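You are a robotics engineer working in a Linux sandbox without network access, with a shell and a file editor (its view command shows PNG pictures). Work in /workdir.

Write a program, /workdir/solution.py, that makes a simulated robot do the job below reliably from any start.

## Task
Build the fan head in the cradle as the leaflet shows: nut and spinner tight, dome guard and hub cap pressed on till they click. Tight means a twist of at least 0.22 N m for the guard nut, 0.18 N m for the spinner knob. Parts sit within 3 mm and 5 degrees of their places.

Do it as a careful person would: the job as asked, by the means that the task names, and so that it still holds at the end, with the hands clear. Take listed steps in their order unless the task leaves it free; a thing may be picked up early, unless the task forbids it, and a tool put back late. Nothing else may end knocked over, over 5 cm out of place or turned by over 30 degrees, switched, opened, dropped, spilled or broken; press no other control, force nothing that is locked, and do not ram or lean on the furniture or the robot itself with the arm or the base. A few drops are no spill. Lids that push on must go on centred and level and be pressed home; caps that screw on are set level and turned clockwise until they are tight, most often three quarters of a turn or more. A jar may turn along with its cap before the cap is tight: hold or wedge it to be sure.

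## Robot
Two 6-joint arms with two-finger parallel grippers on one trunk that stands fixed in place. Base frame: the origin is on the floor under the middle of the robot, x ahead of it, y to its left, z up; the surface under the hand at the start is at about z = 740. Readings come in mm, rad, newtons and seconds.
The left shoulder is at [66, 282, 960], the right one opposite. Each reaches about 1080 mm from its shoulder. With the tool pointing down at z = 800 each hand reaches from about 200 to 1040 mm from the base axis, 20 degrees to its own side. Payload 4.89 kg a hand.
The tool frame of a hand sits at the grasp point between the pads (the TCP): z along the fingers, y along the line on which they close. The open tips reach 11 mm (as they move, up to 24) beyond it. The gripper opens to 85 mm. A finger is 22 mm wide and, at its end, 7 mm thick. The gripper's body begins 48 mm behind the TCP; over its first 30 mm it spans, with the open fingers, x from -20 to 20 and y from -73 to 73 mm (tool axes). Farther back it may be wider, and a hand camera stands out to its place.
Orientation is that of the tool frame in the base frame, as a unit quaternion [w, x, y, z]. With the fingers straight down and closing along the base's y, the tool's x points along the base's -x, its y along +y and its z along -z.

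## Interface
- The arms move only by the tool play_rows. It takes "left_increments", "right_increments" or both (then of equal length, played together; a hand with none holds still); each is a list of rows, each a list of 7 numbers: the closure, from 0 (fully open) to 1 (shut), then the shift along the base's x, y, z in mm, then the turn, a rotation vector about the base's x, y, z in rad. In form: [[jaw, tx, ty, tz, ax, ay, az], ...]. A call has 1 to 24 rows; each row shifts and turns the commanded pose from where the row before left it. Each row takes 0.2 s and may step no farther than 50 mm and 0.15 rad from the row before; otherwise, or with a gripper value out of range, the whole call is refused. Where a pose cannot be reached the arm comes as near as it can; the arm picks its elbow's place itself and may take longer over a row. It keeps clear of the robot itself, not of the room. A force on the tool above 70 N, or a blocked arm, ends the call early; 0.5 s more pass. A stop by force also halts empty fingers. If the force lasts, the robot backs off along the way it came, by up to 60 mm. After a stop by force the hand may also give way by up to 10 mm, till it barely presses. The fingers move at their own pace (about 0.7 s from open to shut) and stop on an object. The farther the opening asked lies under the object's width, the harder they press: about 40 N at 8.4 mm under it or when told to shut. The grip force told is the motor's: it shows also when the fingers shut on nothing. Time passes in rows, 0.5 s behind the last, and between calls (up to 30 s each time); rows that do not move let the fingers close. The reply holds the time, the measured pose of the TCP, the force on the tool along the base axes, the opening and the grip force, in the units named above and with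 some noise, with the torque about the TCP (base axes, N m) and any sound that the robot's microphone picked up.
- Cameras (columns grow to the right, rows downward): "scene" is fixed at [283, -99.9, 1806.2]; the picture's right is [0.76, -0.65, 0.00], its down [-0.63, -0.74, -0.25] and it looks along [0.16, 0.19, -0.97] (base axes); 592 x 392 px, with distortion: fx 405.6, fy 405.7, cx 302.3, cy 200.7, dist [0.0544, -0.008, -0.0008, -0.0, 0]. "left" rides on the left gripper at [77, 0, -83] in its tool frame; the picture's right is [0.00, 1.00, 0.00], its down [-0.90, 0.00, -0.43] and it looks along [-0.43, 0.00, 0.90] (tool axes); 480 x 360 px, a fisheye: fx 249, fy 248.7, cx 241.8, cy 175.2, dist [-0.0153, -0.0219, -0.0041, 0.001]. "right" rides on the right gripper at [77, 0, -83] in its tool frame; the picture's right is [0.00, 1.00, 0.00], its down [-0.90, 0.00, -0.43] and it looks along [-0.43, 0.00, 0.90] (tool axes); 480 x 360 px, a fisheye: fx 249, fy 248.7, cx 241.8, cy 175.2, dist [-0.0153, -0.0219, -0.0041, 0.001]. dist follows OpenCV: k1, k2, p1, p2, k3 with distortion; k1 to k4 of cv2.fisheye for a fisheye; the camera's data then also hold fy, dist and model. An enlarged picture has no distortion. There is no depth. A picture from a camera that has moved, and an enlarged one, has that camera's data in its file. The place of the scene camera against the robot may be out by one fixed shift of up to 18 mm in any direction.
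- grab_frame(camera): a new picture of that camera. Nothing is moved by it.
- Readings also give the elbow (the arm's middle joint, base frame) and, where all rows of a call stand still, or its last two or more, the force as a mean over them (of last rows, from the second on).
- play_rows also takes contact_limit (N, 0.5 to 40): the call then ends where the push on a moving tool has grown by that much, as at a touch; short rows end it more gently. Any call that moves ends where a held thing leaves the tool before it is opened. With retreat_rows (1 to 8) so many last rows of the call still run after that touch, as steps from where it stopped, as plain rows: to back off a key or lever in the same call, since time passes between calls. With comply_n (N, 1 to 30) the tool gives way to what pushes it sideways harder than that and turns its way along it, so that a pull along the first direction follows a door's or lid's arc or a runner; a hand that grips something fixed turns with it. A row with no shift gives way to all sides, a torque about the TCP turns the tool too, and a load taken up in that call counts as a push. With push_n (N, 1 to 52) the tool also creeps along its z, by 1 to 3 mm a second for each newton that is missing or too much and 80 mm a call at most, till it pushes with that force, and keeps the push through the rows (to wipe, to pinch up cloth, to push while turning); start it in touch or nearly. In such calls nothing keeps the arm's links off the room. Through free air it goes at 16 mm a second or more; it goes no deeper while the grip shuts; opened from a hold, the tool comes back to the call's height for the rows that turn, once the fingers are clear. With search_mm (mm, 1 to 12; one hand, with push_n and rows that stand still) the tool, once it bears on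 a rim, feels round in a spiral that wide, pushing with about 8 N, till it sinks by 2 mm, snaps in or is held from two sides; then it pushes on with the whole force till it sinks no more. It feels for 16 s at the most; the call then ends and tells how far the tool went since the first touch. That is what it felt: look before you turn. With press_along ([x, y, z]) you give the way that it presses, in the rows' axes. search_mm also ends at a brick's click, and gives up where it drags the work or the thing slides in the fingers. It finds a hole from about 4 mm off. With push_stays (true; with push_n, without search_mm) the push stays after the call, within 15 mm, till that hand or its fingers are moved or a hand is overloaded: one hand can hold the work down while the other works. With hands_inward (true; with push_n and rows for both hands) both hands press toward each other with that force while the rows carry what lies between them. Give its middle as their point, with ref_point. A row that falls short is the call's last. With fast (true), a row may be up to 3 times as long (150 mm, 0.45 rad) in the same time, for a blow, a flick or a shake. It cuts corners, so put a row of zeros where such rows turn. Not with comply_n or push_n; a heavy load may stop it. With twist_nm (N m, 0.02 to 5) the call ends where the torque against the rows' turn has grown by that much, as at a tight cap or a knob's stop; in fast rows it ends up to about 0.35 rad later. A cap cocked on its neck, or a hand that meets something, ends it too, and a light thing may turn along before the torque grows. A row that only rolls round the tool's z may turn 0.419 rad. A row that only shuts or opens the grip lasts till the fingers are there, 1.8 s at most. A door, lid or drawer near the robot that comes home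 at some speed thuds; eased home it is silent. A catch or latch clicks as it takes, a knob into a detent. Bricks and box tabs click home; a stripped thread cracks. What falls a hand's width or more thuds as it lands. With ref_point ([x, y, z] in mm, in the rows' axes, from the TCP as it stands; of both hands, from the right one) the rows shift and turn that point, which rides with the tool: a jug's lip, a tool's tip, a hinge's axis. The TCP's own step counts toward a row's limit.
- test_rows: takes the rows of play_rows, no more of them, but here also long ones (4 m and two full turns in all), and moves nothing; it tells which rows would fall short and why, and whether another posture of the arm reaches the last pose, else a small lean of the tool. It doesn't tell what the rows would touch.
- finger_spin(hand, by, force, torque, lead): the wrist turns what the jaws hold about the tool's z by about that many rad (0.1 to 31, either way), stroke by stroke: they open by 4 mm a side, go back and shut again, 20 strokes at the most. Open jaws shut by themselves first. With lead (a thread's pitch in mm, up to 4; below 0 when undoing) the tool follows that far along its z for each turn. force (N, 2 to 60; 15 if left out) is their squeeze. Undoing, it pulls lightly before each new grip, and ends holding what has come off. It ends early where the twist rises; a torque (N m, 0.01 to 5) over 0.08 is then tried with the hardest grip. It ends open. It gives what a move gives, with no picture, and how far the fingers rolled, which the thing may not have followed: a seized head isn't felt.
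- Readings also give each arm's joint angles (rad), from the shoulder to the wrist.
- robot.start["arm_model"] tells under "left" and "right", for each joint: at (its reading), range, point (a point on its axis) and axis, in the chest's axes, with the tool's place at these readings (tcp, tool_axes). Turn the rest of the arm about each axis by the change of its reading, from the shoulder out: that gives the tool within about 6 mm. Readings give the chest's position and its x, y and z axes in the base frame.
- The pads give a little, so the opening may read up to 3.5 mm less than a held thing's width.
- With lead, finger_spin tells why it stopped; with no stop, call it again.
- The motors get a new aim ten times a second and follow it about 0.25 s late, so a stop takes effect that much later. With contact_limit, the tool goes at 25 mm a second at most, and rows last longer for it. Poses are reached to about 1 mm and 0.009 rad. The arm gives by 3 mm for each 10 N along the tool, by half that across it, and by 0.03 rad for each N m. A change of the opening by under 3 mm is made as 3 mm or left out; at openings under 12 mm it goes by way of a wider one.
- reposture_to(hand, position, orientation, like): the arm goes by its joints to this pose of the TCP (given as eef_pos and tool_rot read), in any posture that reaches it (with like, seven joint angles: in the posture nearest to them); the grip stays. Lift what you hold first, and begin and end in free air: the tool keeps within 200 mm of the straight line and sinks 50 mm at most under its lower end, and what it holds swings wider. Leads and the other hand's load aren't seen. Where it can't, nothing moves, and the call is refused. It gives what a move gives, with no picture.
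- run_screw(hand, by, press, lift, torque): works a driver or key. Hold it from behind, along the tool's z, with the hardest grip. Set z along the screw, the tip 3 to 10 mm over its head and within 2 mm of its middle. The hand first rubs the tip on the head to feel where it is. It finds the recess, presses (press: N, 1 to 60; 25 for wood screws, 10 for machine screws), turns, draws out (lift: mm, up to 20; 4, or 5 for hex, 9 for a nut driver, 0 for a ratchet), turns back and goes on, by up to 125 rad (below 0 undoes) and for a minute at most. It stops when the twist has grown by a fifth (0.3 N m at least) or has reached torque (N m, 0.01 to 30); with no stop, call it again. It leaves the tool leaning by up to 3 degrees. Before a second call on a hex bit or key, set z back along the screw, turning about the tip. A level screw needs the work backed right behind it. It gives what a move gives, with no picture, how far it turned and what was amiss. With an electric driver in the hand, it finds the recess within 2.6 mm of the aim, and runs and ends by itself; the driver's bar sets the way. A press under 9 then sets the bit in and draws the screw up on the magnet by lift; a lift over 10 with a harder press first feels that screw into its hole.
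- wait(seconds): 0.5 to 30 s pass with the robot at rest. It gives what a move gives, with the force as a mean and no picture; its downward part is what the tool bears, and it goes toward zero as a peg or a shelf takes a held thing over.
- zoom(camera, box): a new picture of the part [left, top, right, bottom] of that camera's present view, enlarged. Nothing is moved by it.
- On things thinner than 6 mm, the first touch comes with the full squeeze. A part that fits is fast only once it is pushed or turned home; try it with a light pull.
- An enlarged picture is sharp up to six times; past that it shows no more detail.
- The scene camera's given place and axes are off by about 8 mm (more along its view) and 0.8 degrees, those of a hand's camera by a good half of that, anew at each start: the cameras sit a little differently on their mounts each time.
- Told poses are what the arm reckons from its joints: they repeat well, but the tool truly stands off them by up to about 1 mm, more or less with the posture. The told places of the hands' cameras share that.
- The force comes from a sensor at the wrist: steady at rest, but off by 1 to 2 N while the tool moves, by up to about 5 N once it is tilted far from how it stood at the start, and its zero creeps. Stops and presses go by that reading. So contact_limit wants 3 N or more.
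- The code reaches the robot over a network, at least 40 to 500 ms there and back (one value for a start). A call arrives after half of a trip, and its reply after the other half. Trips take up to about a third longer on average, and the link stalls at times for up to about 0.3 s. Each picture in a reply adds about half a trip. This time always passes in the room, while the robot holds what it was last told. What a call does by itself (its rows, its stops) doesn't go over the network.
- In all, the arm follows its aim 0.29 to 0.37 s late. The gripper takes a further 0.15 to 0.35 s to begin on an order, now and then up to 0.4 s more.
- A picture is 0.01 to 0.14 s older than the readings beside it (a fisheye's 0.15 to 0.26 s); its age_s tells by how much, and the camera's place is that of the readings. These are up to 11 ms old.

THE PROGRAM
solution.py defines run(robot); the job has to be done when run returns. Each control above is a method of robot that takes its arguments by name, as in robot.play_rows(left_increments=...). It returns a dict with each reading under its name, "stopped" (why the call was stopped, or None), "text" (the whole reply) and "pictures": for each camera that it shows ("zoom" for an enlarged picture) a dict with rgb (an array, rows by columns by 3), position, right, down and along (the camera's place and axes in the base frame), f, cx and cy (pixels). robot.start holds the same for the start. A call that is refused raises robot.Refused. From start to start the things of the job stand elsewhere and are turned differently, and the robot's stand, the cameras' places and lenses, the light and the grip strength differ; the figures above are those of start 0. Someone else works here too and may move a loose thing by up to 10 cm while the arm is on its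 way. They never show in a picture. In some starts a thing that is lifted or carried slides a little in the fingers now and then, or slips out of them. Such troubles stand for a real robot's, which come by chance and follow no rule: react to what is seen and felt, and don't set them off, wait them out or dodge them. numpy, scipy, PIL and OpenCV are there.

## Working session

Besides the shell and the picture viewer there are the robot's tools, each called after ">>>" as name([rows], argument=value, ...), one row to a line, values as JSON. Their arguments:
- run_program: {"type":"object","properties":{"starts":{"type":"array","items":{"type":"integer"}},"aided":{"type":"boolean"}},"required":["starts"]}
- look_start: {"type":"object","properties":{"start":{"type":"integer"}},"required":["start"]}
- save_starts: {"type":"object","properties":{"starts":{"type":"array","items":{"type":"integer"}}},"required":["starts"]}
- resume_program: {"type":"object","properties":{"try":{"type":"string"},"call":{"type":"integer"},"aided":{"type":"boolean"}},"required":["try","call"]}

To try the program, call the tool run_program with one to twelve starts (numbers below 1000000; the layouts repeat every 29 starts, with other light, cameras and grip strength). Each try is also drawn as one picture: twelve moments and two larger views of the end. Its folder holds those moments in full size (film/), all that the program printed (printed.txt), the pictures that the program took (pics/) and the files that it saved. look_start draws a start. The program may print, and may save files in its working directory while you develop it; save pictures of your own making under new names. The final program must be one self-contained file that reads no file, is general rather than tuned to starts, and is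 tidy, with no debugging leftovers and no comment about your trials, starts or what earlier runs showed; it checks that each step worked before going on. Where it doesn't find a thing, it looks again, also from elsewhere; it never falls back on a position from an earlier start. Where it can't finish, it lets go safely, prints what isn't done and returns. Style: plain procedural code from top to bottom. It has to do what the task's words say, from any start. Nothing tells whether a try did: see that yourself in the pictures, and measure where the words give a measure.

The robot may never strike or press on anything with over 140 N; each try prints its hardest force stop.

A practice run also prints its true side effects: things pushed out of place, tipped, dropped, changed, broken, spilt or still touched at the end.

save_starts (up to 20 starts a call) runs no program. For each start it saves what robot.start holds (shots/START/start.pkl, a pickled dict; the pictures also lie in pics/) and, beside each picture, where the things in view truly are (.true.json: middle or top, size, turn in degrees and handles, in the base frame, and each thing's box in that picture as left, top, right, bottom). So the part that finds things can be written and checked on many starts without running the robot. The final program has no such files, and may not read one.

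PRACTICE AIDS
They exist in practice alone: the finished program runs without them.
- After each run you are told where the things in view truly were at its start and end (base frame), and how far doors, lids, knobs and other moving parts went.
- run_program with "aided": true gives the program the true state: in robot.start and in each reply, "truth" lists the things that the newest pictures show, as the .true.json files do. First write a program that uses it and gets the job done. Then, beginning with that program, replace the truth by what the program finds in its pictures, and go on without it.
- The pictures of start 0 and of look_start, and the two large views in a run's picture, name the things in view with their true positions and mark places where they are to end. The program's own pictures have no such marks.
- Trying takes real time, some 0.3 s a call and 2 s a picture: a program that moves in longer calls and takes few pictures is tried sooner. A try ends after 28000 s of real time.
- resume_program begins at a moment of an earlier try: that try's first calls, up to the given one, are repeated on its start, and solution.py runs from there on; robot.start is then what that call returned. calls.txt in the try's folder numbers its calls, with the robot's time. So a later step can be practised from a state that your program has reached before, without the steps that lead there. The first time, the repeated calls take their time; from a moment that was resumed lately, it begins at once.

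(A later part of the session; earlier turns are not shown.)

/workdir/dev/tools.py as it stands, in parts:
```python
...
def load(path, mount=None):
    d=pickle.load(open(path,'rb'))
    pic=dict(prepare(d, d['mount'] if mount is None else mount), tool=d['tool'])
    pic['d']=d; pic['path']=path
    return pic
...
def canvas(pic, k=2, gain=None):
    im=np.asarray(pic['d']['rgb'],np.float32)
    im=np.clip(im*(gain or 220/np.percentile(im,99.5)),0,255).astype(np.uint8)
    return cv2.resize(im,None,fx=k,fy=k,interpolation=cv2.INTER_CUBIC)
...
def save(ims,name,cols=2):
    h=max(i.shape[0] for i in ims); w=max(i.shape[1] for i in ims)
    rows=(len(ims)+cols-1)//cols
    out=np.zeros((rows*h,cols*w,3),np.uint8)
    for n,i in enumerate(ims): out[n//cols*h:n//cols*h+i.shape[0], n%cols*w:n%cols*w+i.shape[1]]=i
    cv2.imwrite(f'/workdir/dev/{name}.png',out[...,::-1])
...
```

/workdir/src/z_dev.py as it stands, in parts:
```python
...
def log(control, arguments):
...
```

>>> run_program(starts=[0,1,2,3,4,5], aided=true)

```text
start 0: the program ran to its end; ended at 2440 s after 1169 calls; force stops 0; side effects: none; picture: runs/035_start0/film.png
truly, at the start (base frame, mm): fan motor middle [297.0, 148.0, 797.0], turned 149.0 degrees; bowl guard middle [477.0, 260.0, 759.0], turned -166.0 degrees; fan impeller middle [311.0, -207.0, 754.0], turned -37.0 degrees; guard nut middle [308.0, 288.0, 746.0], turned -143.0 degrees; spinner knob middle [509.0, 89.0, 748.0], turned 122.0 degrees; dome guard middle [551.0, -219.0, 769.0], turned -57.0 degrees; hub cap middle [365.0, 62.0, 746.0], turned 141.0 degrees; leaflet middle [808.0, 19.0, 873.0], turned -91.0 degrees; blue plug middle [485.0, 471.0, 747.0], turned -90.0 degrees; green plug middle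 [430.0, 471.0, 747.0], turned -90.0 degrees; red plug middle [375.0, 459.0, 747.0], turned -90.0 degrees
truly, at the end (base frame, mm): fan motor middle [490.0, -30.0, 805.0], turned 180.0 degrees; bowl guard middle [490.0, -30.0, 822.0], turned 151.0 degrees; fan impeller middle [491.0, -30.0, 836.0], turned -105.0 degrees; guard nut middle [490.0, -30.0, 812.0], turned -109.0 degrees; spinner knob middle [490.0, -30.0, 858.0], turned 178.0 degrees; dome guard middle [490.0, -30.0, 862.0], turned -77.0 degrees; hub cap middle [599.0, -168.0, 746.0], turned -24.0 degrees; green plug middle [430.0, 471.0, 747.0], turned -90.0 degrees; red plug middle [375.0, 459.0, 747.0], turned -90.0 degrees; yellow plug middle [320.0, 459.0, 747.0], turned -90.0 degrees; blue plug middle [485.0, 471.0, 747.0], turned -90.0 degrees; leaflet middle [808.0, 19.0, 873.0], turned -91.0 degrees
Stopped: the hub cap would not go on. Not done: hub cap

start 1: the program ran to its end; ended at 1611 s after 649 calls; force stops 0; side effects: none; picture: runs/035_start1/film.png
truly, at the start (base frame, mm): fan motor middle [627.0, -21.0, 797.0], turned -133.0 degrees; bowl guard middle [475.0, 206.0, 759.0], turned -89.0 degrees; fan impeller middle [367.0, -209.0, 754.0], turned 134.0 degrees; guard nut middle [439.0, -73.0, 746.0], turned 105.0 degrees; spinner knob middle [425.0, 83.0, 748.0], turned 99.0 degrees; dome guard middle [610.0, -271.0, 769.0], turned -93.0 degrees; hub cap middle [520.0, -105.0, 746.0], turned 70.0 degrees; leaflet middle [858.0, -57.0, 873.0], turned -85.0 degrees
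truly, at the end (base frame, mm): fan motor middle [540.0, -30.0, 805.0], turned -91.0 degrees; bowl guard middle [540.0, -30.0, 822.0], turned 106.0 degrees; fan impeller middle [392.0, -285.0, 754.0], turned 135.0 degrees; guard nut middle [539.0, -30.0, 812.0], turned 164.0 degrees; spinner knob middle [423.0, 83.0, 748.0], turned 100.0 degrees; dome guard middle [610.0, -271.0, 769.0], turned -93.0 degrees; hub cap middle [490.0, -198.0, 746.0], turned -10.0 degrees; red plug middle [425.0, 459.0, 747.0], turned -90.0 degrees; yellow plug middle [370.0, 459.0, 747.0], turned -90.0 degrees; green plug middle [480.0, 471.0, 747.0], turned -90.0 degrees; blue plug middle [535.0, 471.0, 747.0], turned -90.0 degrees; leaflet middle [858.0, -57.0, 873.0], turned -85.0 degrees
Stopped: the guard nut did not get tight. Not done: guard nut, impeller, spinner knob, dome guard, hub cap

start 2: the program ran to its end; ended at 2264 s after 914 calls; force stops 0; side effects: none; picture: runs/035_start2/film.png
truly, at the start (base frame, mm): fan motor middle [391.0, 339.0, 797.0], turned 44.0 degrees; bowl guard middle [609.0, 319.0, 759.0], turned -82.0 degrees; fan impeller middle [386.0, -53.0, 754.0], turned 83.0 degrees; guard nut middle [405.0, 221.0, 746.0], turned -173.0 degrees; spinner knob middle [455.0, 118.0, 748.0], turned -75.0 degrees; dome guard middle [575.0, -108.0, 769.0], turned -78.0 degrees; hub cap middle [430.0, -166.0, 746.0], turned -168.0 degrees; blue plug middle [535.0, 571.0, 747.0], turned -90.0 degrees; green plug middle [480.0, 571.0, 747.0], turned -90.0 degrees; red plug middle [425.0, 559.0, 747.0], turned -90.0 degrees; leaflet middle [865.0, 29.0, 873.0], turned -88.0 degrees; yellow plug middle [370.0, 559.0, 747.0],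 turned -90.0 degrees
truly, at the end (base frame, mm): fan motor middle [540.0, 70.0, 805.0], turned 2.0 degrees; bowl guard middle [540.0, 70.0, 822.0], turned -146.0 degrees; fan impeller middle [540.0, 70.0, 836.0], turned 72.0 degrees; guard nut middle [540.0, 70.0, 812.0], turned -170.0 degrees; spinner knob middle [540.0, 70.0, 858.0], turned -165.0 degrees; dome guard middle [540.0, 70.0, 862.0], turned 168.0 degrees; hub cap middle [540.0, 70.0, 890.0], turned 95.0 degrees; red plug middle [425.0, 559.0, 747.0], turned -90.0 degrees; yellow plug middle [370.0, 559.0, 747.0], turned -90.0 degrees; green plug middle [480.0, 571.0, 747.0], turned -90.0 degrees; blue plug middle [535.0, 571.0, 747.0], turned -90.0 degrees; leaflet middle [865.0, 29.0, 873.0], turned -88.0 degrees

start 3: the program ran to its end; ended at 1545 s after 645 calls; force stops 0; side effects: none; picture: runs/035_start3/film.png
truly, at the start (base frame, mm): fan motor middle [467.0, 108.0, 797.0], turned 109.0 degrees; bowl guard middle [611.0, 277.0, 759.0], turned 89.0 degrees; fan impeller middle [428.0, -46.0, 754.0], turned -18.0 degrees; guard nut middle [401.0, 193.0, 746.0], turned -169.0 degrees; spinner knob middle [418.0, 435.0, 748.0], turned -54.0 degrees; dome guard middle [654.0, -65.0, 769.0], turned -53.0 degrees; hub cap middle [681.0, 106.0, 746.0], turned 83.0 degrees; red plug middle [475.0, 609.0, 747.0], turned -90.0 degrees; green plug middle [530.0, 621.0, 747.0], turned -90.0 degrees; blue plug middle [585.0, 621.0, 747.0], turned -90.0 degrees; yellow plug middle [420.0, 609.0, 747.0], turned -90.0 degrees; leaflet middle [907.0, 68.0, 873.0], turned -87.0 degrees
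truly, at the end (base frame, mm): fan motor middle [590.0, 120.0, 805.0], turned 91.0 degrees; bowl guard middle [590.0, 120.0, 822.0], turned 20.0 degrees; fan impeller middle [401.0, 137.0, 754.0], turned -164.0 degrees; guard nut middle [590.0, 120.0, 812.0], turned 49.0 degrees; spinner knob middle [418.0, 435.0, 748.0], turned -54.0 degrees; dome guard middle [654.0, -65.0, 769.0], turned -53.0 degrees; hub cap middle [471.0, 251.0, 746.0], turned 83.0 degrees
Stopped: the impeller could not be stood up. Not done: impeller, spinner knob, dome guard, hub cap

start 4: the program ran to its end; ended at 1095 s after 582 calls; force stops 0; side effects: none; picture: runs/035_start4/film.png
truly, at the start (base frame, mm): fan motor middle [269.0, 282.0, 797.0], turned -101.0 degrees; bowl guard middle [467.0, 223.0, 759.0], turned -17.0 degrees; fan impeller middle [287.0, 6.0, 754.0], turned -81.0 degrees; guard nut middle [356.0, 397.0, 746.0], turned 43.0 degrees; spinner knob middle [547.0, 76.0, 748.0], turned 139.0 degrees; dome guard middle [531.0, -133.0, 769.0], turned -90.0 degrees; hub cap middle [411.0, -3.0, 746.0], turned -18.0 degrees; leaflet middle [770.0, 77.0, 873.0], turned -91.0 degrees; blue plug middle [435.0, 571.0, 747.0], turned -90.0 degrees; green plug middle [380.0, 571.0, 747.0], turned -90.0 degrees; red plug middle [325.0, 559.0, 747.0], turned -90.0 degrees; yellow plug middle [270.0, 559.0, 747.0], turned -90.0 degrees
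truly, at the end (base frame, mm): fan motor middle [269.0, 282.0, 797.0], turned -101.0 degrees; bowl guard middle [467.0, 223.0, 759.0], turned -17.0 degrees; fan impeller middle [337.0, 37.0, 754.0], turned -118.0 degrees; guard nut middle [356.0, 397.0, 746.0], turned 43.0 degrees; spinner knob middle [398.0, -101.0, 748.0], turned 141.0 degrees; dome guard middle [531.0, -133.0, 769.0], turned -90.0 degrees; hub cap middle [419.0, -95.0, 755.0], turned -80.0 degrees
Stopped: the hub cap could not be stood up. Not done: motor, bowl guard, guard nut, impeller, spinner knob, dome guard, hub cap

start 5: the program ran to its end; ended at 2117 s after 916 calls; force stops 0; side effects: none; picture: runs/035_start5/film.png
truly, at the start (base frame, mm): fan motor middle [333.0, 160.0, 797.0], turned 147.0 degrees; bowl guard middle [374.0, 429.0, 759.0], turned -155.0 degrees; fan impeller middle [291.0, 38.0, 754.0], turned -88.0 degrees; guard nut middle [438.0, 265.0, 746.0], turned 55.0 degrees; spinner knob middle [548.0, 197.0, 748.0], turned -157.0 degrees; dome guard middle [462.0, -75.0, 769.0], turned -91.0 degrees; hub cap middle [283.0, -126.0, 746.0], turned 141.0 degrees; leaflet middle [710.0, 265.0, 873.0], turned -91.0 degrees; blue plug middle [435.0, 671.0, 747.0], turned -90.0 degrees; green plug middle [380.0, 671.0, 747.0], turned -90.0 degrees; red plug middle [325.0, 659.0, 747.0], turned -90.0 degrees
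truly, at the end (base frame, mm): fan motor middle [440.0, 170.0, 805.0], turned 180.0 degrees; bowl guard middle [440.0, 170.0, 822.0], turned -172.0 degrees; fan impeller middle [381.0, 331.0, 754.0], turned -102.0 degrees; guard nut middle [440.0, 170.0, 812.0], turned -12.0 degrees; spinner knob middle [330.0, 43.0, 748.0], turned -54.0 degrees; dome guard middle [462.0, -75.0, 769.0], turned -91.0 degrees; hub cap middle [283.0, -126.0, 746.0], turned 141.0 degrees
Stopped: the spinner knob could not be stood up. Not done: impeller, spinner knob, dome guard, hub cap
```

```bash
cd /workdir; cat > dev/ld.sh <<'E'
#!/bin/bash
# drop log
for d in "$@"; do echo "== $d"; sed 's/np.float[0-9]*//g' /workdir/runs/$d/log.txt | grep "DROPPED\|locate\|MISSED\|set down\|STOPPED\|grasp .*[1-9].* \]\?room\|force on\|blocked\|END\|SLIPPED" | awk '/DROPPED/{print; getline; next} {print}' | grep -v "grasp .* -\?0\. *-\?0\. .*room" | sed 's/  */ /g; s/\(\.[0-9][0-9]\)[0-9]*/\1/g; s/\([0-9][0-9][0-9]\)\.[0-9]*/\1/g; s/locate //; s/guard //; s/ knob//; s/, /,/g' | cut -c1-130; done
E
dev/ld.sh 035_start0 035_start4 | head -150
```

```text
== 035_start0
[ 122] set down spinner lean 0.0 at [549 129 765 0. -0. 0. ]
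[ 165] DROPPED motor row 5 of 7
[ 184] motor wide p28 [(0.9,2,-2)] true ([-119,82,25],90)
[ 201] motor close p32 [(0.85,1,0)] true ([-119,82,25],90)
[ 201] grasp motor [352 66.02 778 -0.37 -0.44 -0.7 ] room 14.21
[ 230] set down motor lean 1.0 at [376 142 822 0.58 0.69 -0.7 ]
[ 258] motor wide p36 [(0.91,2,1)] true ([-123,180,57],0)
[ 276] motor close p40 [(0.84,1,0)] true ([-123,180,57],0)
[ 355] DROPPED bowl row 7 of 8
[ 373] bowl wide p51 [(0.91,4,2),(0.21,151,55)] true ([-5,138,19],0)
[ 396] bowl close p55 [(0.92,3,1)] true ([-5,138,19],0)
[ 476] MISSED nut False [ 0.27 0.08 24.57 0. 0. -0. ] 56.4
[ 493] nut wide p67 [(0.63,3,0),(0.44,155,88),(0.44,142,89)] true ([-137,242,6],0)
[ 511] nut close p71 [(0.72,2,5)] true ([-137,242,6],0)
[ 544] DROPPED nut row 3 of 7
[ 562] nut wide p77 [(0.54,3,8),(0.36,154,86),(0.3,116,86)] true ([-56,101,6],0)
[ 581] nut close p81 [(0.69,2,5)] true ([-56,101,6],0)
[ 845] DROPPED impeller row 6 of 7
[ 856] impeller wide p92 [(0.91,2,-1)] true ([-22,-8,115],52)
[ 873] impeller close p96 [(0.89,1,-1)] true ([-22,-8,115],52)
[ 873] grasp impeller [448 -43.9 878 0.17 -0.46 0.06] room 17.92
[ 889] set down impeller lean 0.4 at [ 362 -146 783 0.37 0.14 -1.22]
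[ 920] impeller wide p100 [(0.84,2,2)] true ([-130,-111,14],0)
[ 937] impeller close p104 [(0.93,1,2)] true ([-130,-111,14],0)
[1009] spinner wide p114 [(0.95,1,4),(0.02,208,77)] true ([71,182,8],0)
[1028] spinner close p118 [(0.96,1,3)] true ([71,182,8],0)
[1062] DROPPED spinner row 1 of 5
[1080] spinner wide p124 [(0.63,1,1)] true ([41,105,8],0)
[1099] spinner close p128 [(0.88,1,3)] true ([41,105,8],0)
[1359] DROPPED dome row 0 of 5
[1370] dome wide p139 [(0.55,2,-1),(0.25,67,38),(0.2,149,42)] true ([29,-87,83],52)
[1391] dome close p143 [(0.64,2,-2)] true ([29,-87,83],52)
[1391] grasp dome [ 528 -141 852 0.42 0.29 1.6 ] room 20.18
[1410] set down dome lean 0.4 at [ 541 -203 805 -0.38 0.14 1.22]
[1443] dome wide p147 [(0.97,4,2),(0.18,91,73)] true ([49,-180,29],0)
[1465] dome close p151 [(0.86,5,1)] true ([49,-180,29],0)
[1564] DROPPED hub cap row 2 of 5
[1581] hub cap wide p162 [(0.89,3,-179),(0.54,232,-107),(0.51,280,-124)] true ([-155,169,6],180)
[1600] hub cap close p166 [(0.92,3,-175)] true ([-155,169,6],180)
[1720] set down hub cap lean -0.0 at [ 600 -160 764 0. -0. 0. ]
[1757] hub cap wide p179 [(0.91,3,-167),(0.47,173,-97),(0.4,177,-116)] true ([109,-131,6],180)
[1775] hub cap close p183 [(0.93,3,-175)] true ([109,-131,6],180)
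[1891] set down hub cap lean 0.01 at [ 599 -160 765 0. 0.01 0. ]
[1920] hub cap wide p196 [(0.91,4,-167),(0.45,173,-98)] true ([110,-129,6],180)
[1938] hub cap close p200 [(0.93,3,-177)] true ([110,-129,6],180)
[2053] set down hub cap lean 0.0 at [ 599 -160 765 0. 0. 0. ]
[2083] hub cap wide p213 [(0.91,3,-170),(0.48,166,-128),(0.46,171,-95)] true ([109,-130,6],180)
[2102] hub cap close p217 [(0.93,2,-178)] true ([109,-130,6],180)
[2217] set down hub cap lean 0.0 at [ 599 -160 764 0. 0. 0. ]
[2247] hub cap wide p230 [(0.91,3,-167),(0.48,173,-97),(0.42,180,-111)] true ([109,-130,6],180)
[2265] hub cap close p234 [(0.94,2,-175)] true ([109,-130,6],180)
[2381] set down hub cap lean -0.01 at [ 599 -160 765 0. -0.01 0. ]
[2410] hub cap wide p247 [(0.92,4,-166),(0.46,175,-97)] true ([109,-138,6],180)
[2429] hub cap close p251 [(0.93,3,-179)] true ([109,-138,6],180)
[2438] STOPPED the hub cap would not go on
[2440] END ['motor','bowl guard','nut','impeller','spinner','dome guard'] 137
== 035_start4
[ 118] set down spinner lean -0.0 at [ 400 -100 766 0. -0. 0. ]
[ 121] SLIPPED spinner [405 -94.67 763 ]
[ 141] spinner wide p25 [(0.96,1,6)] true ([41,-79,8],0)
[ 161] spinner close p29 [(0.97,1,3)] true ([41,-79,8],0)
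[ 191] set down spinner lean -0.01 at [ 400 -100 766 -0. -0. -0.7 ]
[ 232] set down hub cap lean 0.0 at [329 199 765 0. 0. -0.17]
[ 235] SLIPPED hub cap [392 43.95 869 ]
[ 256] hub cap wide p39 [(0.52,156,39),(0.52,183,39),(0.47,181,47)] true ([-22,-165,15],36)
[ 274] hub cap close p43 [(0.44,157,44)] true ([-22,-165,15],36)
[ 290] hub cap close p47 [(0.44,182,43)] true ([-22,-165,15],36)
[ 307] hub cap close p51 [(0.37,184,42)] true ([-22,-165,15],36)
[ 307] grasp hub cap [307 29.01 781 -0.38 -0.46 -0.69] room -6.09
[ 327] MISSED hub cap True [-3.06 2.99 9.72 0. 0. -0. ] 52.0
[ 341] hub cap wide p55 [(0.54,149,31),(0.52,180,42),(0.49,153,46)] true ([-22,-165,15],36)
[ 359] hub cap close p59 [(0.42,148,16)] true ([-22,-165,15],36)
[ 376] hub cap close p63 [(0.42,181,44)] true ([-22,-165,15],36)
[ 393] hub cap close p67 [] true ([-22,-165,15],36)
[ 393] grasp hub cap [267 -21.36 776 0.52 0.59 -0.72] room -8.62
[ 416] MISSED hub cap True [10.07 -9.04 13.81 -0. -0. 0. ] 52.0
[ 430] hub cap wide p71 [(0.54,155,38),(0.54,180,43),(0.52,154,44)] true ([-22,-165,15],36)
[ 449] hub cap close p75 [(0.43,156,45)] true ([-22,-165,15],36)
[ 466] hub cap close p79 [(0.44,181,39)] true ([-22,-165,15],36)
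[ 483] hub cap close p83 [] true ([-22,-165,15],36)
[ 483] grasp hub cap [266 -14.47 783 0.3 0.42 2.52] room -6.21
[ 502] MISSED hub cap True [ 3.03 -1.23 8.23 -0. -0. -0. ] 52.0
[ 518] hub cap wide p87 [(0.54,156,39),(0.53,181,43),(0.53,155,46)] true ([-22,-165,15],36)
[ 536] hub cap close p91 [(0.45,156,38)] true ([-22,-165,15],36)
[ 553] hub cap close p95 [(0.44,181,41)] true ([-22,-165,15],36)
[ 570] hub cap close p99 [] true ([-22,-165,15],36)
[ 570] grasp hub cap [310 27.93 783 -0.32 -0.37 -0.7 ] room -6.84
[ 593] MISSED hub cap True [-2.51 2.37 6.43 -0. 0. 0. ] 52.0
[ 606] hub cap wide p103 [(0.52,156,42),(0.52,181,40),(0.5,153,38)] true ([-22,-165,15],36)
[ 625] hub cap close p107 [(0.45,158,42)] true ([-22,-165,15],36)
[ 641] hub cap close p111 [(0.43,183,37)] true ([-22,-165,15],36)
[ 658] hub cap close p115 [] true ([-22,-165,15],36)
[ 658] grasp hub cap [314 26.41 785 -0.1 -0.13 -0.66] room -6.21
[ 682] MISSED hub cap True [-1.15 0.19 8.29 -0. 0. 0. ] 51.6
[ 695] hub cap wide p119 [(0.55,154,32),(0.48,187,31),(0.48,198,44)] true ([-22,-165,15],36)
[ 713] hub cap close p123 [(0.43,154,19)] true ([-22,-165,15],36)
[ 730] hub cap close p127 [(0.44,189,30)] true ([-22,-165,15],36)
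[ 746] hub cap close p131 [(0.42,198,36)] true ([-22,-165,15],36)
[ 746] grasp hub cap [253 -4.46 780 0.13 -0.06 1.13] room -6.11
[ 768] MISSED hub cap True [-0.7 -0.14 -0.31 -0. -0. -0. ] 52.0
[ 782] hub cap wide p135 [(0.51,197,50),(0.5,185,36),(0.43,156,59)] true ([-22,-165,15],36)
[ 801] hub cap close p139 [(0.41,200,29)] true ([-22,-165,15],36)
[ 817] hub cap close p143 [] true ([-22,-165,15],36)
[ 832] hub cap close p147 [(0.43,157,46)] true ([-22,-165,15],36)
[ 832] grasp hub cap [322 41.01 782 -0.43 -0.45 -0.75] room -0.72
[ 854] MISSED hub cap True [-3.85 3.99 8.8 -0. 0. -0. ] 52.0
[ 867] hub cap wide p151 [(0.54,150,25),(0.48,195,46),(0.4,188,70)] true ([-22,-165,15],36)
[ 886] hub cap close p155 [(0.42,149,20)] true ([-22,-165,15],36)
[ 903] hub cap close p159 [(0.41,201,20)] true ([-22,-165,15],36)
[ 920] hub cap close p163 [(0.42,188,29)] true ([-22,-165,15],36)
[ 920] grasp hub cap [253 -7.71 778 0.48 -0.23 1.13] room -15.22
[ 943] MISSED hub cap True [-0.44 0.71 -0.92 -0. -0. -0. ] 52.0
[ 956] hub cap wide p167 [(0.57,126,17),(0.52,185,53)] true ([-22,-165,15],36)
[ 975] hub cap close p171 [(0.44,125,24)] true ([-22,-165,15],36)
[ 991] hub cap close p175 [(0.44,191,20)] true ([-22,-165,15],36)
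[ 991] grasp hub cap [309 61.33 779 0.01 0.01 -0.8 ] room 0.22
[1016] MISSED hub cap True [ 0.45 -0.73 -0.05 0. 0. 0. ] 52.4
[1030] hub cap wide p179 [(0.57,127,25),(0.52,194,36)] true ([-22,-165,15],36)
[1048] hub cap close p183 [(0.43,126,25)] true ([-22,-165,15],36)
[1065] hub cap close p187 [(0.44,193,26)] true ([-22,-165,15],36)
[1065] grasp hub cap [323 81.84 777 -0.39 -0.29 -0.93] room -10.82
[1090] MISSED hub cap True [ 0.42 0.16 0.77 0. -0. 0. ] 52.0
[1092] STOPPED the hub cap could not be stood up
[1094] END [] 119
```

```bash
cd /workdir; dev/ld.sh 035_start1 035_start2 | grep -v "^.\{6\} \(motor\|bowl\) wide .*\[(0.[6-9][0-9]*,[0-4]," | head -100; grep "nut" runs/035_start1/log.txt | grep "seat\|in hand" | cut -c1-200; grep spin runs/035_start1/log.txt | grep rolled | cut -c1-200
```

```text
== 035_start1
[ 122] set down nut lean 0.0 at [370 -69.17 764 0. -0. 0. ]
[ 161] set down hub cap lean -0.0 at [ 489 -198 764 0. -0. 0. ]
[ 205] DROPPED motor row 4 of 6
[ 234] motor close p35 [(0.66,2,2)] true ([21,4,89],0)
[ 234] grasp motor [560 -25.42 852 0. -0.04 0.04] room 69.77
[ 254] set down motor lean -0.0 at [380 29.79 822 0. -0. 0. ]
[ 302] motor close p43 [(0.87,0,2)] true ([-160,59,57],0)
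[ 376] DROPPED bowl row 2 of 7
[ 418] bowl close p58 [(0.9,2,2)] true ([-32,138,19],0)
[ 500] MISSED nut False [ 0. 0.53 24.67 -0. -0. 0. ] 56.1
[ 530] DROPPED nut row 2 of 5
[ 541] nut wide p71 [(0.53,1,18),(0.4,44,84),(0.29,51,86)] true ([-34,-10,74],179)
[ 559] nut close p75 [(0.66,1,4)] true ([-34,-10,74],179)
[ 559] grasp nut [509 -38.07 833 -0.06 0.27 0.13] room 4.54
[ 579] set down nut lean 0.2 at [372 -39.98 766 0. 0.2 0. ]
[ 588] SLIPPED nut [370 -39.46 760]
[ 601] nut wide p79 [(0.7,2,5),(0.48,123,63)] true ([-152,-12,6],180)
[ 619] nut close p83 [(0.73,1,3)] true ([-152,-12,6],180)
[ 666] set down nut lean -0.0 at [529 140 764 0. -0. 0.7 ]
[ 701] nut wide p91 [(0.69,2,5),(0.45,139,68)] true ([-10,169,6],180)
[ 718] nut close p95 [(0.78,2,1)] true ([-10,169,6],180)
[ 718] grasp nut [522 140 767 -0.03 -0.56 -0.08] room 14.69
[ 741] set down nut lean 2.6 at [526 158 771 -0.89 -0.16 1.75]
[ 774] nut wide p99 [(0.54,2,0),(0.41,134,-21)] true ([-15,169,20],90)
[ 792] nut close p103 [(0.48,1,-1)] true ([-15,169,20],90)
[ 808] nut close p107 [(0.28,135,-17)] true ([-15,169,20],90)
[ 808] grasp nut [526 133 774 0.38 0.07 -1.38] room 10.47
[ 831] set down nut lean -1.2 at [516 156 770 -0.49 -0.28 -1.05]
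[ 861] nut wide p111 [(0.62,3,10),(0.4,165,62),(0.39,152,68)] true ([-21,182,6],0)
[ 879] nut close p115 [(0.63,3,8)] true ([-21,182,6],0)
[ 926] set down nut lean -0.0 at [370 -39.48 764 0. -0. 0. ]
[ 960] nut wide p123 [(0.66,2,6),(0.49,139,63)] true ([-172,-10,6],0)
[ 978] nut close p127 [(0.69,1,3)] true ([-172,-10,6],0)
[ 978] grasp nut [360 -46.45 766 0.48 -0.5 0.82] room 6.48
[1000] set down nut lean 2.4 at [370 -19.5 769 -0.9 0. 1.57]
[1032] nut wide p131 [(0.67,1,0),(0.49,134,-26)] true ([-172,-11,20],90)
[1050] nut close p135 [(0.53,3,-2)] true ([-172,-11,20],90)
[1066] nut close p139 [(0.29,135,-8)] true ([-172,-11,20],90)
[1066] grasp nut [367 -46.4 776 0.4 -0.01 1.56] room 16.07
[1086] set down nut lean 1.2 at [369 -27.56 764 -0.9 0. 1.57]
[1117] nut wide p143 [(0.73,2,6),(0.49,139,63)] true ([-171,-15,6],180)
[1134] nut close p147 [(0.7,1,2)] true ([-171,-15,6],180)
[1157] MISSED nut False [-0.19 -0.22 24.97 -0. 0. -0. ] 56.1
[1608] STOPPED the nut did not get tight
[1610] END ['motor','bowl guard'] 90.03
== 035_start2
[ 140] set down spinner lean 0.0 at [379 129 765 0. 0. 0. ]
[ 190] DROPPED motor row 5 of 8
[ 226] motor close p32 [(0.85,2,0)] true ([-46,83,57],0)
[ 315] DROPPED bowl row 3 of 7
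[ 328] bowl wide p43 [(0.18,212,54),(0.18,374,82),(0.17,351,89)] true ([22,199,19],0)
[ 350] bowl wide p47 [(0.96,7,1)] true ([22,199,19],0)
[ 376] bowl close p51 [(0.89,3,1)] true ([22,199,19],0)
[ 474] DROPPED nut row 5 of 6
[ 489] nut wide p62 [(0.65,2,10)] true ([-23,21,74],1)
[ 510] nut close p66 [(0.72,1,2)] true ([-23,21,74],1)
[ 510] grasp nut [519 86.99 834 0.14 0.2 -0.47] room 5.21
[ 533] set down nut lean 0.2 at [433 197 767 0.07 0.19 -0.35]
[ 542] SLIPPED nut [430 198 784]
[ 564] nut wide p70 [(0.64,3,7),(0.42,149,68)] true ([-109,126,6],0)
[ 584] nut close p74 [(0.68,3,6)] true ([-109,126,6],0)
[ 871] DROPPED impeller row 4 of 5
[ 893] impeller wide p85 [(0.86,1,-2)] true ([-19,-9,117],60)
[ 913] impeller close p89 [(0.86,1,-2)] true ([-19,-9,117],60)
[ 913] grasp impeller [501 49.97 881 0.25 -0.36 0.25] room 20.64
[ 934] MISSED impeller True [-3.64 -2.57 8.03 0. -0.01 0. ] 46.0
[ 950] impeller wide p93 [(0.86,1,-2)] true ([-12,-18,116],57)
[ 970] impeller close p97 [(0.86,1,-1)] true ([-12,-18,116],57)
[ 970] grasp impeller [513 34. 878 0.47 -0.35 0.66] room 17.63
[ 988] set down impeller lean 0.4 at [402 -38.43 784 0.37 0.14 -1.22]
[ 990] SLIPPED impeller [536 59.6 919]
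[1006] impeller wide p101 [(0.94,2,0)] true ([-23,-1,119],35)
[1025] impeller close p105 [(0.97,2,0)] true ([-23,-1,119],35)
[1025] grasp impeller [503 75.54 885 -0.32 -0.32 -0.06] room 17.08
[1044] set down impeller lean 0.2 at [403 -29.72 780 -0.03 0.2 0.17]
[1084] impeller wide p109 [(0.9,2,2)] true ([-140,-100,14],0)
[1103] impeller close p113 [(0.96,1,1)] true ([-140,-100,14],0)
[1201] DROPPED spinner row 4 of 5
[1215] spinner wide p124 [(0.78,3,50)] true ([-34,44,78],20)
[1236] spinner close p128 [(0.84,3,46)] true ([-34,44,78],20)
[1258] set down impeller lean -0.0 at [409 179 780 0. -0. 0. ]
[1262] SLIPPED impeller [410 179 874 ]
[1278] spinner wide p132 [(0.96,1,-6)] true ([-34,44,78],19)
[1300] spinner close p136 [(0.94,1,0)] true ([-34,44,78],19)
[1300] grasp spinner [507 104 835 0.49 0.15 -0.94] room -3.63
[1326] set down spinner lean 0.2 at [511 240 767 -0.03 0.2 0.17]
[1360] spinner wide p140 [(0.96,2,4),(0.04,182,76)] true ([-31,170,8],0)
[1381] spinner close p144 [(0.97,1,2)] true ([-31,170,8],0)
[1405] impeller wide p149 [(0.9,3,2)] true ([-123,113,14],0)
[1424] impeller close p153 [(0.95,2,0)] true ([-123,113,14],0)
[1740] DROPPED dome row 0 of 5
[1762] dome wide p167 [(0.64,3,0),(0.28,68,41),(0.25,82,36)] true ([18,-107,81],47)
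[1788] dome close p171 [(0.67,3,-1)] true ([18,-107,81],47)
[1788] grasp dome [562 -63.8 850 0.63 0.24 1.08] room 27.62
[1821] MISSED dome True [ 0.18 -0.4 2.56 0. 0. 0. ] 58.0
[1839] dome wide p175 [(0.68,3,-1),(0.3,62,22),(0.23,65,28)] true ([18,-96,82],50)
[1862] dome close p179 [(0.65,3,-2)] true ([18,-96,82],50)
[1862] grasp dome [561 -52.19 853 0.43 0.14 1.59] room 20.3
[1884] set down dome lean 0.4 at [593 245 806 0.2 0.35 -0.52]
[ 651.6] in hand guard nut was [-0.11 -0.   24.6 ] now [-0.   -0.01 23.89] tilt [-0.34 -0.06] yaw -0.0 at [539.9  -29.26 882.91]
[ 664.0] seat guard nut (0, 0) foot 67.0 of 74 at [ 0.27  0.37 67.01] F [0.1, -0.2, 0.5]
[ 911.9] in hand guard nut was [ 0.71  0.01 24.4 ] now [ 0.37  0.34 24.79] tilt [0.04 0.01] yaw -0.0 at [540.93 -29.76 881.21]
[ 924.4] seat guard nut (0, 0) foot 68.7 of 74 at [ 0.17  0.37 68.71] F [-0.9, 0.2, 0.3]
[1186.6] in hand guard nut was [-0.38 -0.25 23.7 ] now [-0.36 -0.03 19.6 ] tilt [-1.54 -0.14] yaw 30.39 at [540.52 -29.69 885.5 ]
[1199.0] seat guard nut (0, 0) foot 69.6 of 74 at [ 0.    0.01 69.6 ] F [0.3, 0.1, 1.5]
[1268.4] spin fingers rolled: 15.708; strokes: 7 [539.2  -29.1  833.3    0.01   0.01  -0.01]
[1335.5] spin fingers rolled: 15.708; strokes: 7 [539.9  -28.8  832.     0.    -0.01  -0.  ]
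[1404.2] spin fingers rolled: 15.708; strokes: 7 [539.   -28.9  832.5   -0.02  -0.01   0.  ]
[1472.0] spin fingers rolled: 15.708; strokes: 7 [541.1  -29.6  832.3   -0.01  -0.01  -0.  ]
[1540.0] spin fingers rolled: 15.708; strokes: 7 [539.7  -29.   833.6   -0.    -0.01  -0.  ]
[1608.4] spin fingers rolled: 15.708; strokes: 7 [539.5  -29.6  835.     0.01   0.     0.  ]
```

```bash
cd /workdir; dev/ld.sh 035_start3 035_start5 | grep -v "^.\{6\} \(motor\|bowl\) wide .*\[(0.[6-9][0-9]*,[0-4]," | awk '{k=$2$3$4; if (/wide|close/ && c[$0 ~ /impeller/ ? "i" : "s"]++ > 22) next; print}' | head -110
```

```text
== 035_start3
[ 143] set down hub cap lean 0.0 at [469 250 764 0. 0. 0. ]
[ 201] DROPPED motor row 0 of 4
[ 237] motor close p32 [(0.88,1,0)] true ([-86,-8,57],0)
[ 327] DROPPED bowl row 4 of 5
[ 341] bowl wide p43 [(0.91,5,1),(0.2,139,77)] true ([-10,132,19],0)
[ 367] bowl close p47 [(0.9,4,1)] true ([-10,132,19],0)
[ 467] DROPPED nut row 3 of 6
[ 481] nut wide p58 [(0.47,1,1),(0.31,96,82),(0.26,201,87)] true ([-95,41,6],0)
[ 503] nut close p62 [(0.69,3,7)] true ([-95,41,6],0)
[ 515] grasp nut [490 163 766 -0.03 -0.2 -0.17] room 10.52
[ 539] set down nut lean -0.2 at [426 181 766 -0.03 -0.2 -0.17]
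[ 841] DROPPED impeller row 3 of 6
[ 864] impeller wide p75 [(0.27,45,-131),(0.22,38,-176),(0.21,43,-176)] true ([-188,16,14],180)
[ 884] impeller close p79 [] true ([-188,16,14],180)
[ 901] impeller wide p83 [(0.17,68,-91),(0.16,58,-172),(0.16,103,-147)] true ([-188,16,14],180)
[ 922] impeller wide p87 [(0.12,87,-101),(0.09,104,-96),(0.07,139,-100)] true ([-188,16,14],180)
[ 944] impeller wide p91 [(0.83,10,-177)] true ([-188,16,14],180)
[ 963] impeller close p95 [(0.91,11,-179)] true ([-188,16,14],180)
[ 963] grasp impeller [399 138 793 -0.01 -0.01 -0.06] room 43.72
[ 989] MISSED impeller True [-0.85 0.35 1.18 -0. -0. -0. ] 46.4
[1006] impeller wide p99 [(0.85,10,-178)] true ([-188,16,14],180)
[1025] impeller close p103 [(0.9,11,-179)] true ([-188,16,14],180)
[1025] grasp impeller [399 138 793 -0.01 -0.01 0.5 ] room 42.9
[1049] MISSED impeller True [ 0.22 -0.1 0.41 -0. -0. -0. ] 45.6
[1066] impeller wide p107 [(0.85,10,-178)] true ([-188,16,14],180)
[1085] impeller close p111 [(0.91,11,-179)] true ([-188,16,14],180)
[1085] grasp impeller [399 138 793 -0.01 -0.01 -0.59] room 43.61
[1111] MISSED impeller True [-0.62 -0.37 1.11 -0. -0. 0. ] 45.6
[1128] impeller wide p115 [(0.85,10,-178)] true ([-188,16,14],180)
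[1147] impeller close p119 [(0.9,11,-179)] true ([-188,16,14],180)
[1147] grasp impeller [399 137 793 -0. -0.01 -0.01] room 43.77
[1172] MISSED impeller True [-1.4 -0.23 -0.69 0. -0. 0. ] 46.0
[1189] impeller wide p123 [(0.85,11,-178)] true ([-188,16,14],180)
[1208] impeller close p127 [(0.9,11,-179)] true ([-188,16,14],180)
[1208] grasp impeller [399 138 793 -0.01 -0.01 0.64] room 43.23
[1232] MISSED impeller True [-0.32 1.24 -0.43 -0. -0. 0. ] 46.4
[1249] impeller wide p131 [(0.85,10,-178)] true ([-188,16,14],180)
[1269] impeller close p135 [(0.91,11,-179)] true ([-188,16,14],180)
[1269] grasp impeller [399 138 793 -0.01 -0.01 -0.54] room 43.6
[1295] MISSED impeller True [-0.63 0.53 -0.82 0. 0. -0. ] 46.4
[1312] impeller wide p139 [(0.85,10,-178)] true ([-188,16,14],180)
[1331] impeller close p143 [(0.91,11,-179)] true ([-188,16,14],180)
[1331] grasp impeller [399 138 793 -0.01 -0.01 0.11] room 43.45
[1356] MISSED impeller True [-0.83 0.15 -0.23 0. -0.01 -0. ] 45.6
[1372] impeller wide p147 [(0.85,10,-178)] true ([-188,16,14],180)
[1392] impeller close p151 [(0.91,12,-179)] true ([-188,16,14],180)
[1392] grasp impeller [399 138 793 -0.01 -0.01 0.68] room 43.45
[1415] MISSED impeller True [-0.89 0.51 0.71 0. -0. 0. ] 45.6
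[1433] impeller wide p155 [(0.85,10,-178)] true ([-188,16,14],180)
[1451] impeller close p159 [(0.91,12,-179)] true ([-188,16,14],180)
[1451] grasp impeller [399 138 793 -0.01 -0.01 -0.47] room 43.72
[1477] MISSED impeller True [-0.52 0.91 1.04 0. 0. 0. ] 46.0
[1494] impeller wide p163 [(0.85,10,-178)] true ([-188,16,14],180)
[1513] grasp impeller [399 137 793 -0.01 -0. -1.03] room 38.35
[1540] MISSED impeller True [-0.29 1.31 -0.78 -0. 0. 0. ] 45.6
[1541] STOPPED the impeller could not be stood up
[1544] END ['motor','bowl guard','nut'] 78.49
== 035_start5
[ 138] set down nut lean -0.0 at [320 300 764 -0. -0. -1.4 ]
[ 189] set down spinner lean -0.0 at [479 340 766 -0. -0. -0.17]
[ 238] DROPPED motor row 4 of 5
[ 253] motor wide p31 [(0.68,56,108)] true ([25,-1,59],58)
[ 273] motor close p35 [(0.61,37,-48)] true ([25,-1,59],58)
[ 273] grasp motor [423 173 825 -0.08 -0.16 0.06] room 38.61
[ 300] MISSED motor True [-1.6 1.45 8.03 0.01 -0. 0. ] 43.8
[ 336] motor close p43 [(0.74,3,1)] true ([24,-1,59],59)
[ 336] grasp motor [484 171 816 -0.01 0.65 0.01] room 29.85
[ 362] set down motor lean -0.4 at [321 -68.22 824 0. -0.4 0. ]
[ 418] motor close p51 [(0.85,1,2)] true ([-96,-239,57],0)
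[ 510] DROPPED bowl row 5 of 7
[ 549] bowl close p66 [(0.65,2,-1)] true ([-1,48,67],42)
[ 549] grasp bowl [402 190 882 -0.62 0.17 -0.56] room 16.76
[ 572] set down bowl lean 0.2 at [343 341 797 0.1 0.17 -0.52]
[ 608] bowl wide p70 [(0.99,6,0),(0.2,63,60)] true ([-59,240,19],0)
[ 633] bowl close p74 [(0.85,4,0)] true ([-59,240,19],0)
[ 660] MISSED bowl False [ 0.31 -0.22 22.47 -0. 0. 0. ] 28.3
[ 682] bowl wide p82 [(0.97,6,1)] true ([15,277,19],0)
[ 708] bowl close p86 [(0.87,3,1)] true ([15,277,19],0)
[ 799] DROPPED nut row 1 of 5
[ 813] nut wide p96 [(0.53,2,5),(0.28,88,79)] true ([-63,69,6],0)
[ 834] nut close p100 [(0.62,3,7)] true ([-63,69,6],0)
[ 846] grasp nut [374 246 766 -0.38 -0.14 -1.22] room 8.95
[ 872] set down nut lean -0.4 at [330 307 767 -0.39 0.07 -1.75]
[1168] DROPPED impeller row 0 of 5
[1291] DROPPED spinner row 4 of 5
[1305] spinner wide p128 [(0.75,3,-105)] true ([32,51,79],144)
[1325] spinner close p132 [(0.83,2,-105)] true ([32,51,79],144)
[1346] set down impeller lean -0.0 at [380 330 780 -0. -0. -0.35]
[1378] spinner wide p136 [(0.93,2,-121)] true ([33,51,79],144)
[1399] spinner close p140 [(0.79,3,-121)] true ([33,51,79],144)
[1399] grasp spinner [471 225 839 -0.25 -0.05 -0.47] room -1.75
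[1427] set down spinner lean 0.2 at [455 420 767 0. 0.2 0. ]
[1429] SLIPPED spinner [472 218 881]
[1445] spinner wide p144 [(0.92,6,-118)] true ([33,27,75],168)
[1466] spinner close p148 [(0.85,4,-154)] true ([33,27,75],168)
[1466] grasp spinner [469 192 838 0.34 -0.21 0.52] room 2.98
[1488] set down spinner lean -0.2 at [328 42.44 767 0. -0.2 0. ]
[1520] spinner wide p152 [(0.87,7,-171),(0.03,184,-121)] true ([-112,-129,8],180)
[1541] grasp spinner [324 45.04 773 -0.14 -0.17 -0.01] room 17.25
[1565] set down spinner lean 0.0 at [331 40.23 765 0. 0. 0. ]
[1616] grasp spinner [325 44.68 773 -0.14 -0.14 -0.07] room 17.11
[1641] set down spinner lean -0.0 at [330 40.15 766 0. -0. 0. ]
[1692] grasp spinner [325 45.37 772 -0.16 -0.14 0.01] room 15.71
[1718] set down spinner lean 0.0 at [329 41.4 766 0. 0. 0. ]
[1769] grasp spinner [325 46.94 773 -0.16 -0.15 0.05] room 16.4
[1795] set down spinner lean 0.0 at [330 40.54 766 0. 0. 0. ]
[1846] grasp spinner [326 46.39 773 -0.16 -0.16 -0.08] room 16.33
[1871] set down spinner lean 0.0 at [330 39.75 766 0. 0. 0. ]
[1922] grasp spinner [325 44.67 773 -0.14 -0.13 0.06] room 16.88
```

```bash
cd /workdir; sed 's/np.float[0-9]*//g; s/  */ /g' runs/035_start1/log.txt | awk -F'[][]' '{t=$2+0; if (t>0) T=t} (T>480&&T<520)||(T>630&&T<668)||(T>885&&T<930)||(T>1140&&T<1200)' | cut -c1-190
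```

```text
 TRUE ([490.0, -198.0], [740.0, 752.0], 'tilt', 0, 'yaw', -10.0)
 TRUE ([508.0, 109.0], [740.0, 779.0], 'tilt', 0, 'yaw', -89.0)
 TRUE ([508.0, 109.0], [740.0, 779.0], 'tilt', 0, 'yaw', -89.0)
 TRUE ([508.0, 109.0], [740.0, 779.0], 'tilt', 0, 'yaw', -89.0)
[ 487.8] sight guard nut [370.4 -69.33 740. ] 0.0 [0.79, 0.8, 0.16]
[ 487.8] grasp guard nut [370.4 -69.33 764.43 0. -0. 0. ] room 16.8
[ 500.4] sight guard nut [370.26 -69.28 740. ] 0.0 [0.57, 0.31, 0.21]
[ 500.4] MISSED guard nut False [ 0. 0.53 24.67 -0. -0. 0. ] 56.1
[ 506.5] sight guard nut [370.22 -69.33 740. ] 0.0 [0.78, 0.76, 0.26]
[ 506.5] grasp guard nut [370.22 -69.33 764.43 0. -0. -0.52] room 16.8
[ 519.8] sight guard nut [370.29 -69.25 740. ] 0.0 [0.72, 0.74, 0.24]
[ 642.2] sight guard nut [388.61 -40.16 740. ] 0.0 [0.61, 0.28, 0.34]
[ 649.7] HELD guard nut [ 0.88 0.16 18.8 180. 82. ] tool [388.8 -40.2 906.8 0. -0. 0. ] w 39.6
[ 651.6] shares 0.76 0.73 [ 0.11 -0. -0.71] [-0.12 -0.01 -0.45]
[ 651.6] in hand guard nut was [-0.11 -0. 24.6 ] now [-0. -0.01 23.89] tilt [-0.34 -0.06] yaw -0.0 at [539.9 -29.26 882.91]
[ 664.0] seat guard nut (0, 0) foot 67.0 of 74 at [ 0.27 0.37 67.01] F [0.1, -0.2, 0.5]
[ 666.4] set down guard nut lean -0.0 at [529.99 140.38 764.64 0. -0. 0.7 ]
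[ 886.6] sight guard nut [519.75 152.59 740. ] 106.6 [0.85, 0.85, 0.44]
 TRUE ([519.0, 153.0], [740.0, 753.0], 'tilt', 0, 'yaw', -164.0)
[ 889.3] sight guard nut [520.06 152.58 740. ] 0.0 [0.85, 0.86, 0.45]
 TRUE ([519.0, 153.0], [740.0, 753.0], 'tilt', 0, 'yaw', -164.0)
[ 889.3] grasp guard nut [520.06 152.58 764.43 0. -0. 0. ] room 16.8
[ 901.9] sight guard nut [520.09 152.91 740. ] 0.0 [0.84, 0.85, 0.4]
 TRUE ([519.0, 153.0], [740.0, 753.0], 'tilt', 0, 'yaw', -164.0)
[ 909.8] HELD guard nut [ 2.17 0. 17.69 0. -164. ] tool [520.1 153. 905.7 0. -0. 0. ] w 38.9
[ 911.9] shares 0.95 0.96 [-0.33 0.33 0.39] [-0.66 0.36 0.8 ]
[ 911.9] in hand guard nut was [ 0.71 0.01 24.4 ] now [ 0.37 0.34 24.79] tilt [0.04 0.01] yaw -0.0 at [540.93 -29.76 881.21]
[ 924.4] HELD guard nut [ 2.15 -0.3 13.49 0. -165. ] tool [541.1 -29.7 833.5 0. -0. 0. ] w 38.3
[ 924.4] seat guard nut (0, 0) foot 68.7 of 74 at [ 0.17 0.37 68.71] F [-0.9, 0.2, 0.3]
[ 926.9] set down guard nut lean -0.0 at [370.75 -39.48 764.48 0. -0. 0. ]
[1141.8] sight guard nut [369.74 -43.5 740. ] 89.0 [0.84, 0.84, 0.23]
[1144.5] sight guard nut [369.69 -43.58 740. ] 0.0 [0.85, 0.88, 0.15]
[1144.5] grasp guard nut [369.69 -43.58 764.43 0. -0. 0. ] room 16.8
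[1157.0] sight guard nut [370.32 -43.34 740. ] 0.0 [0.54, 0.34, 0.34]
[1157.0] MISSED guard nut False [-0.19 -0.22 24.97 -0. 0. -0. ] 56.1
[1163.1] sight guard nut [369.33 -44. 740. ] 0.0 [0.84, 0.85, 0.1]
[1163.1] grasp guard nut [369.33 -44. 764.43 0. -0. -0.52] room 16.8
[1176.5] sight guard nut [369.96 -43.95 740. ] 0.0 [0.66, 0.2, 0.15]
[1184.5] HELD guard nut [ 0.18 -0.04 17. 180. 162.27] tool [369.2 -44.1 905. 0. 0. -0.53] w 38.9
[1186.6] HELD guard nut [ 1.17 -0.32 13.1 179. 164.89] tool [540.2 -29.7 905.1 0. 0. 0. ] w 38.3
[1186.6] shares 0.6 0.74 [-1.22 0.22 -0.94] [ 0.02 0.23 -4.1 ]
[1186.6] in hand guard nut was [-0.38 -0.25 23.7 ] now [-0.36 -0.03 19.6 ] tilt [-1.54 -0.14] yaw 30.39 at [540.52 -29.69 885.5 ]
[1199.0] seat guard nut (0, 0) foot 69.6 of 74 at [ 0. 0.01 69.6 ] F [0.3, 0.1, 1.5]
```

```bash
cd /workdir; cat > dev/v27.py <<'E'
exec(open('/workdir/dev/tools.py').read())
ims=[]
for a in sys.argv[1:]:
    run,*ns=a.split(':')
    for n in ns:
        pic=load(glob.glob(f'/workdir/runs/{run}/p{int(n):03d}_*')[0])
        im=canvas(pic,1,gain=200/np.percentile(pic['d']['rgb'],97))
        h=im.shape[0]; im=cv2.resize(im[h//6:-h//6,h//6:-h//6],(360,360),interpolation=cv2.INTER_CUBIC)
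        ims.append(im)
save(ims,'m1',4)
E
python3 dev/v27.py 035_start0:163:164:165:166 035_start5:153:154:155:156 035_start0:115:116:117:118
```

```text
(no output)
```

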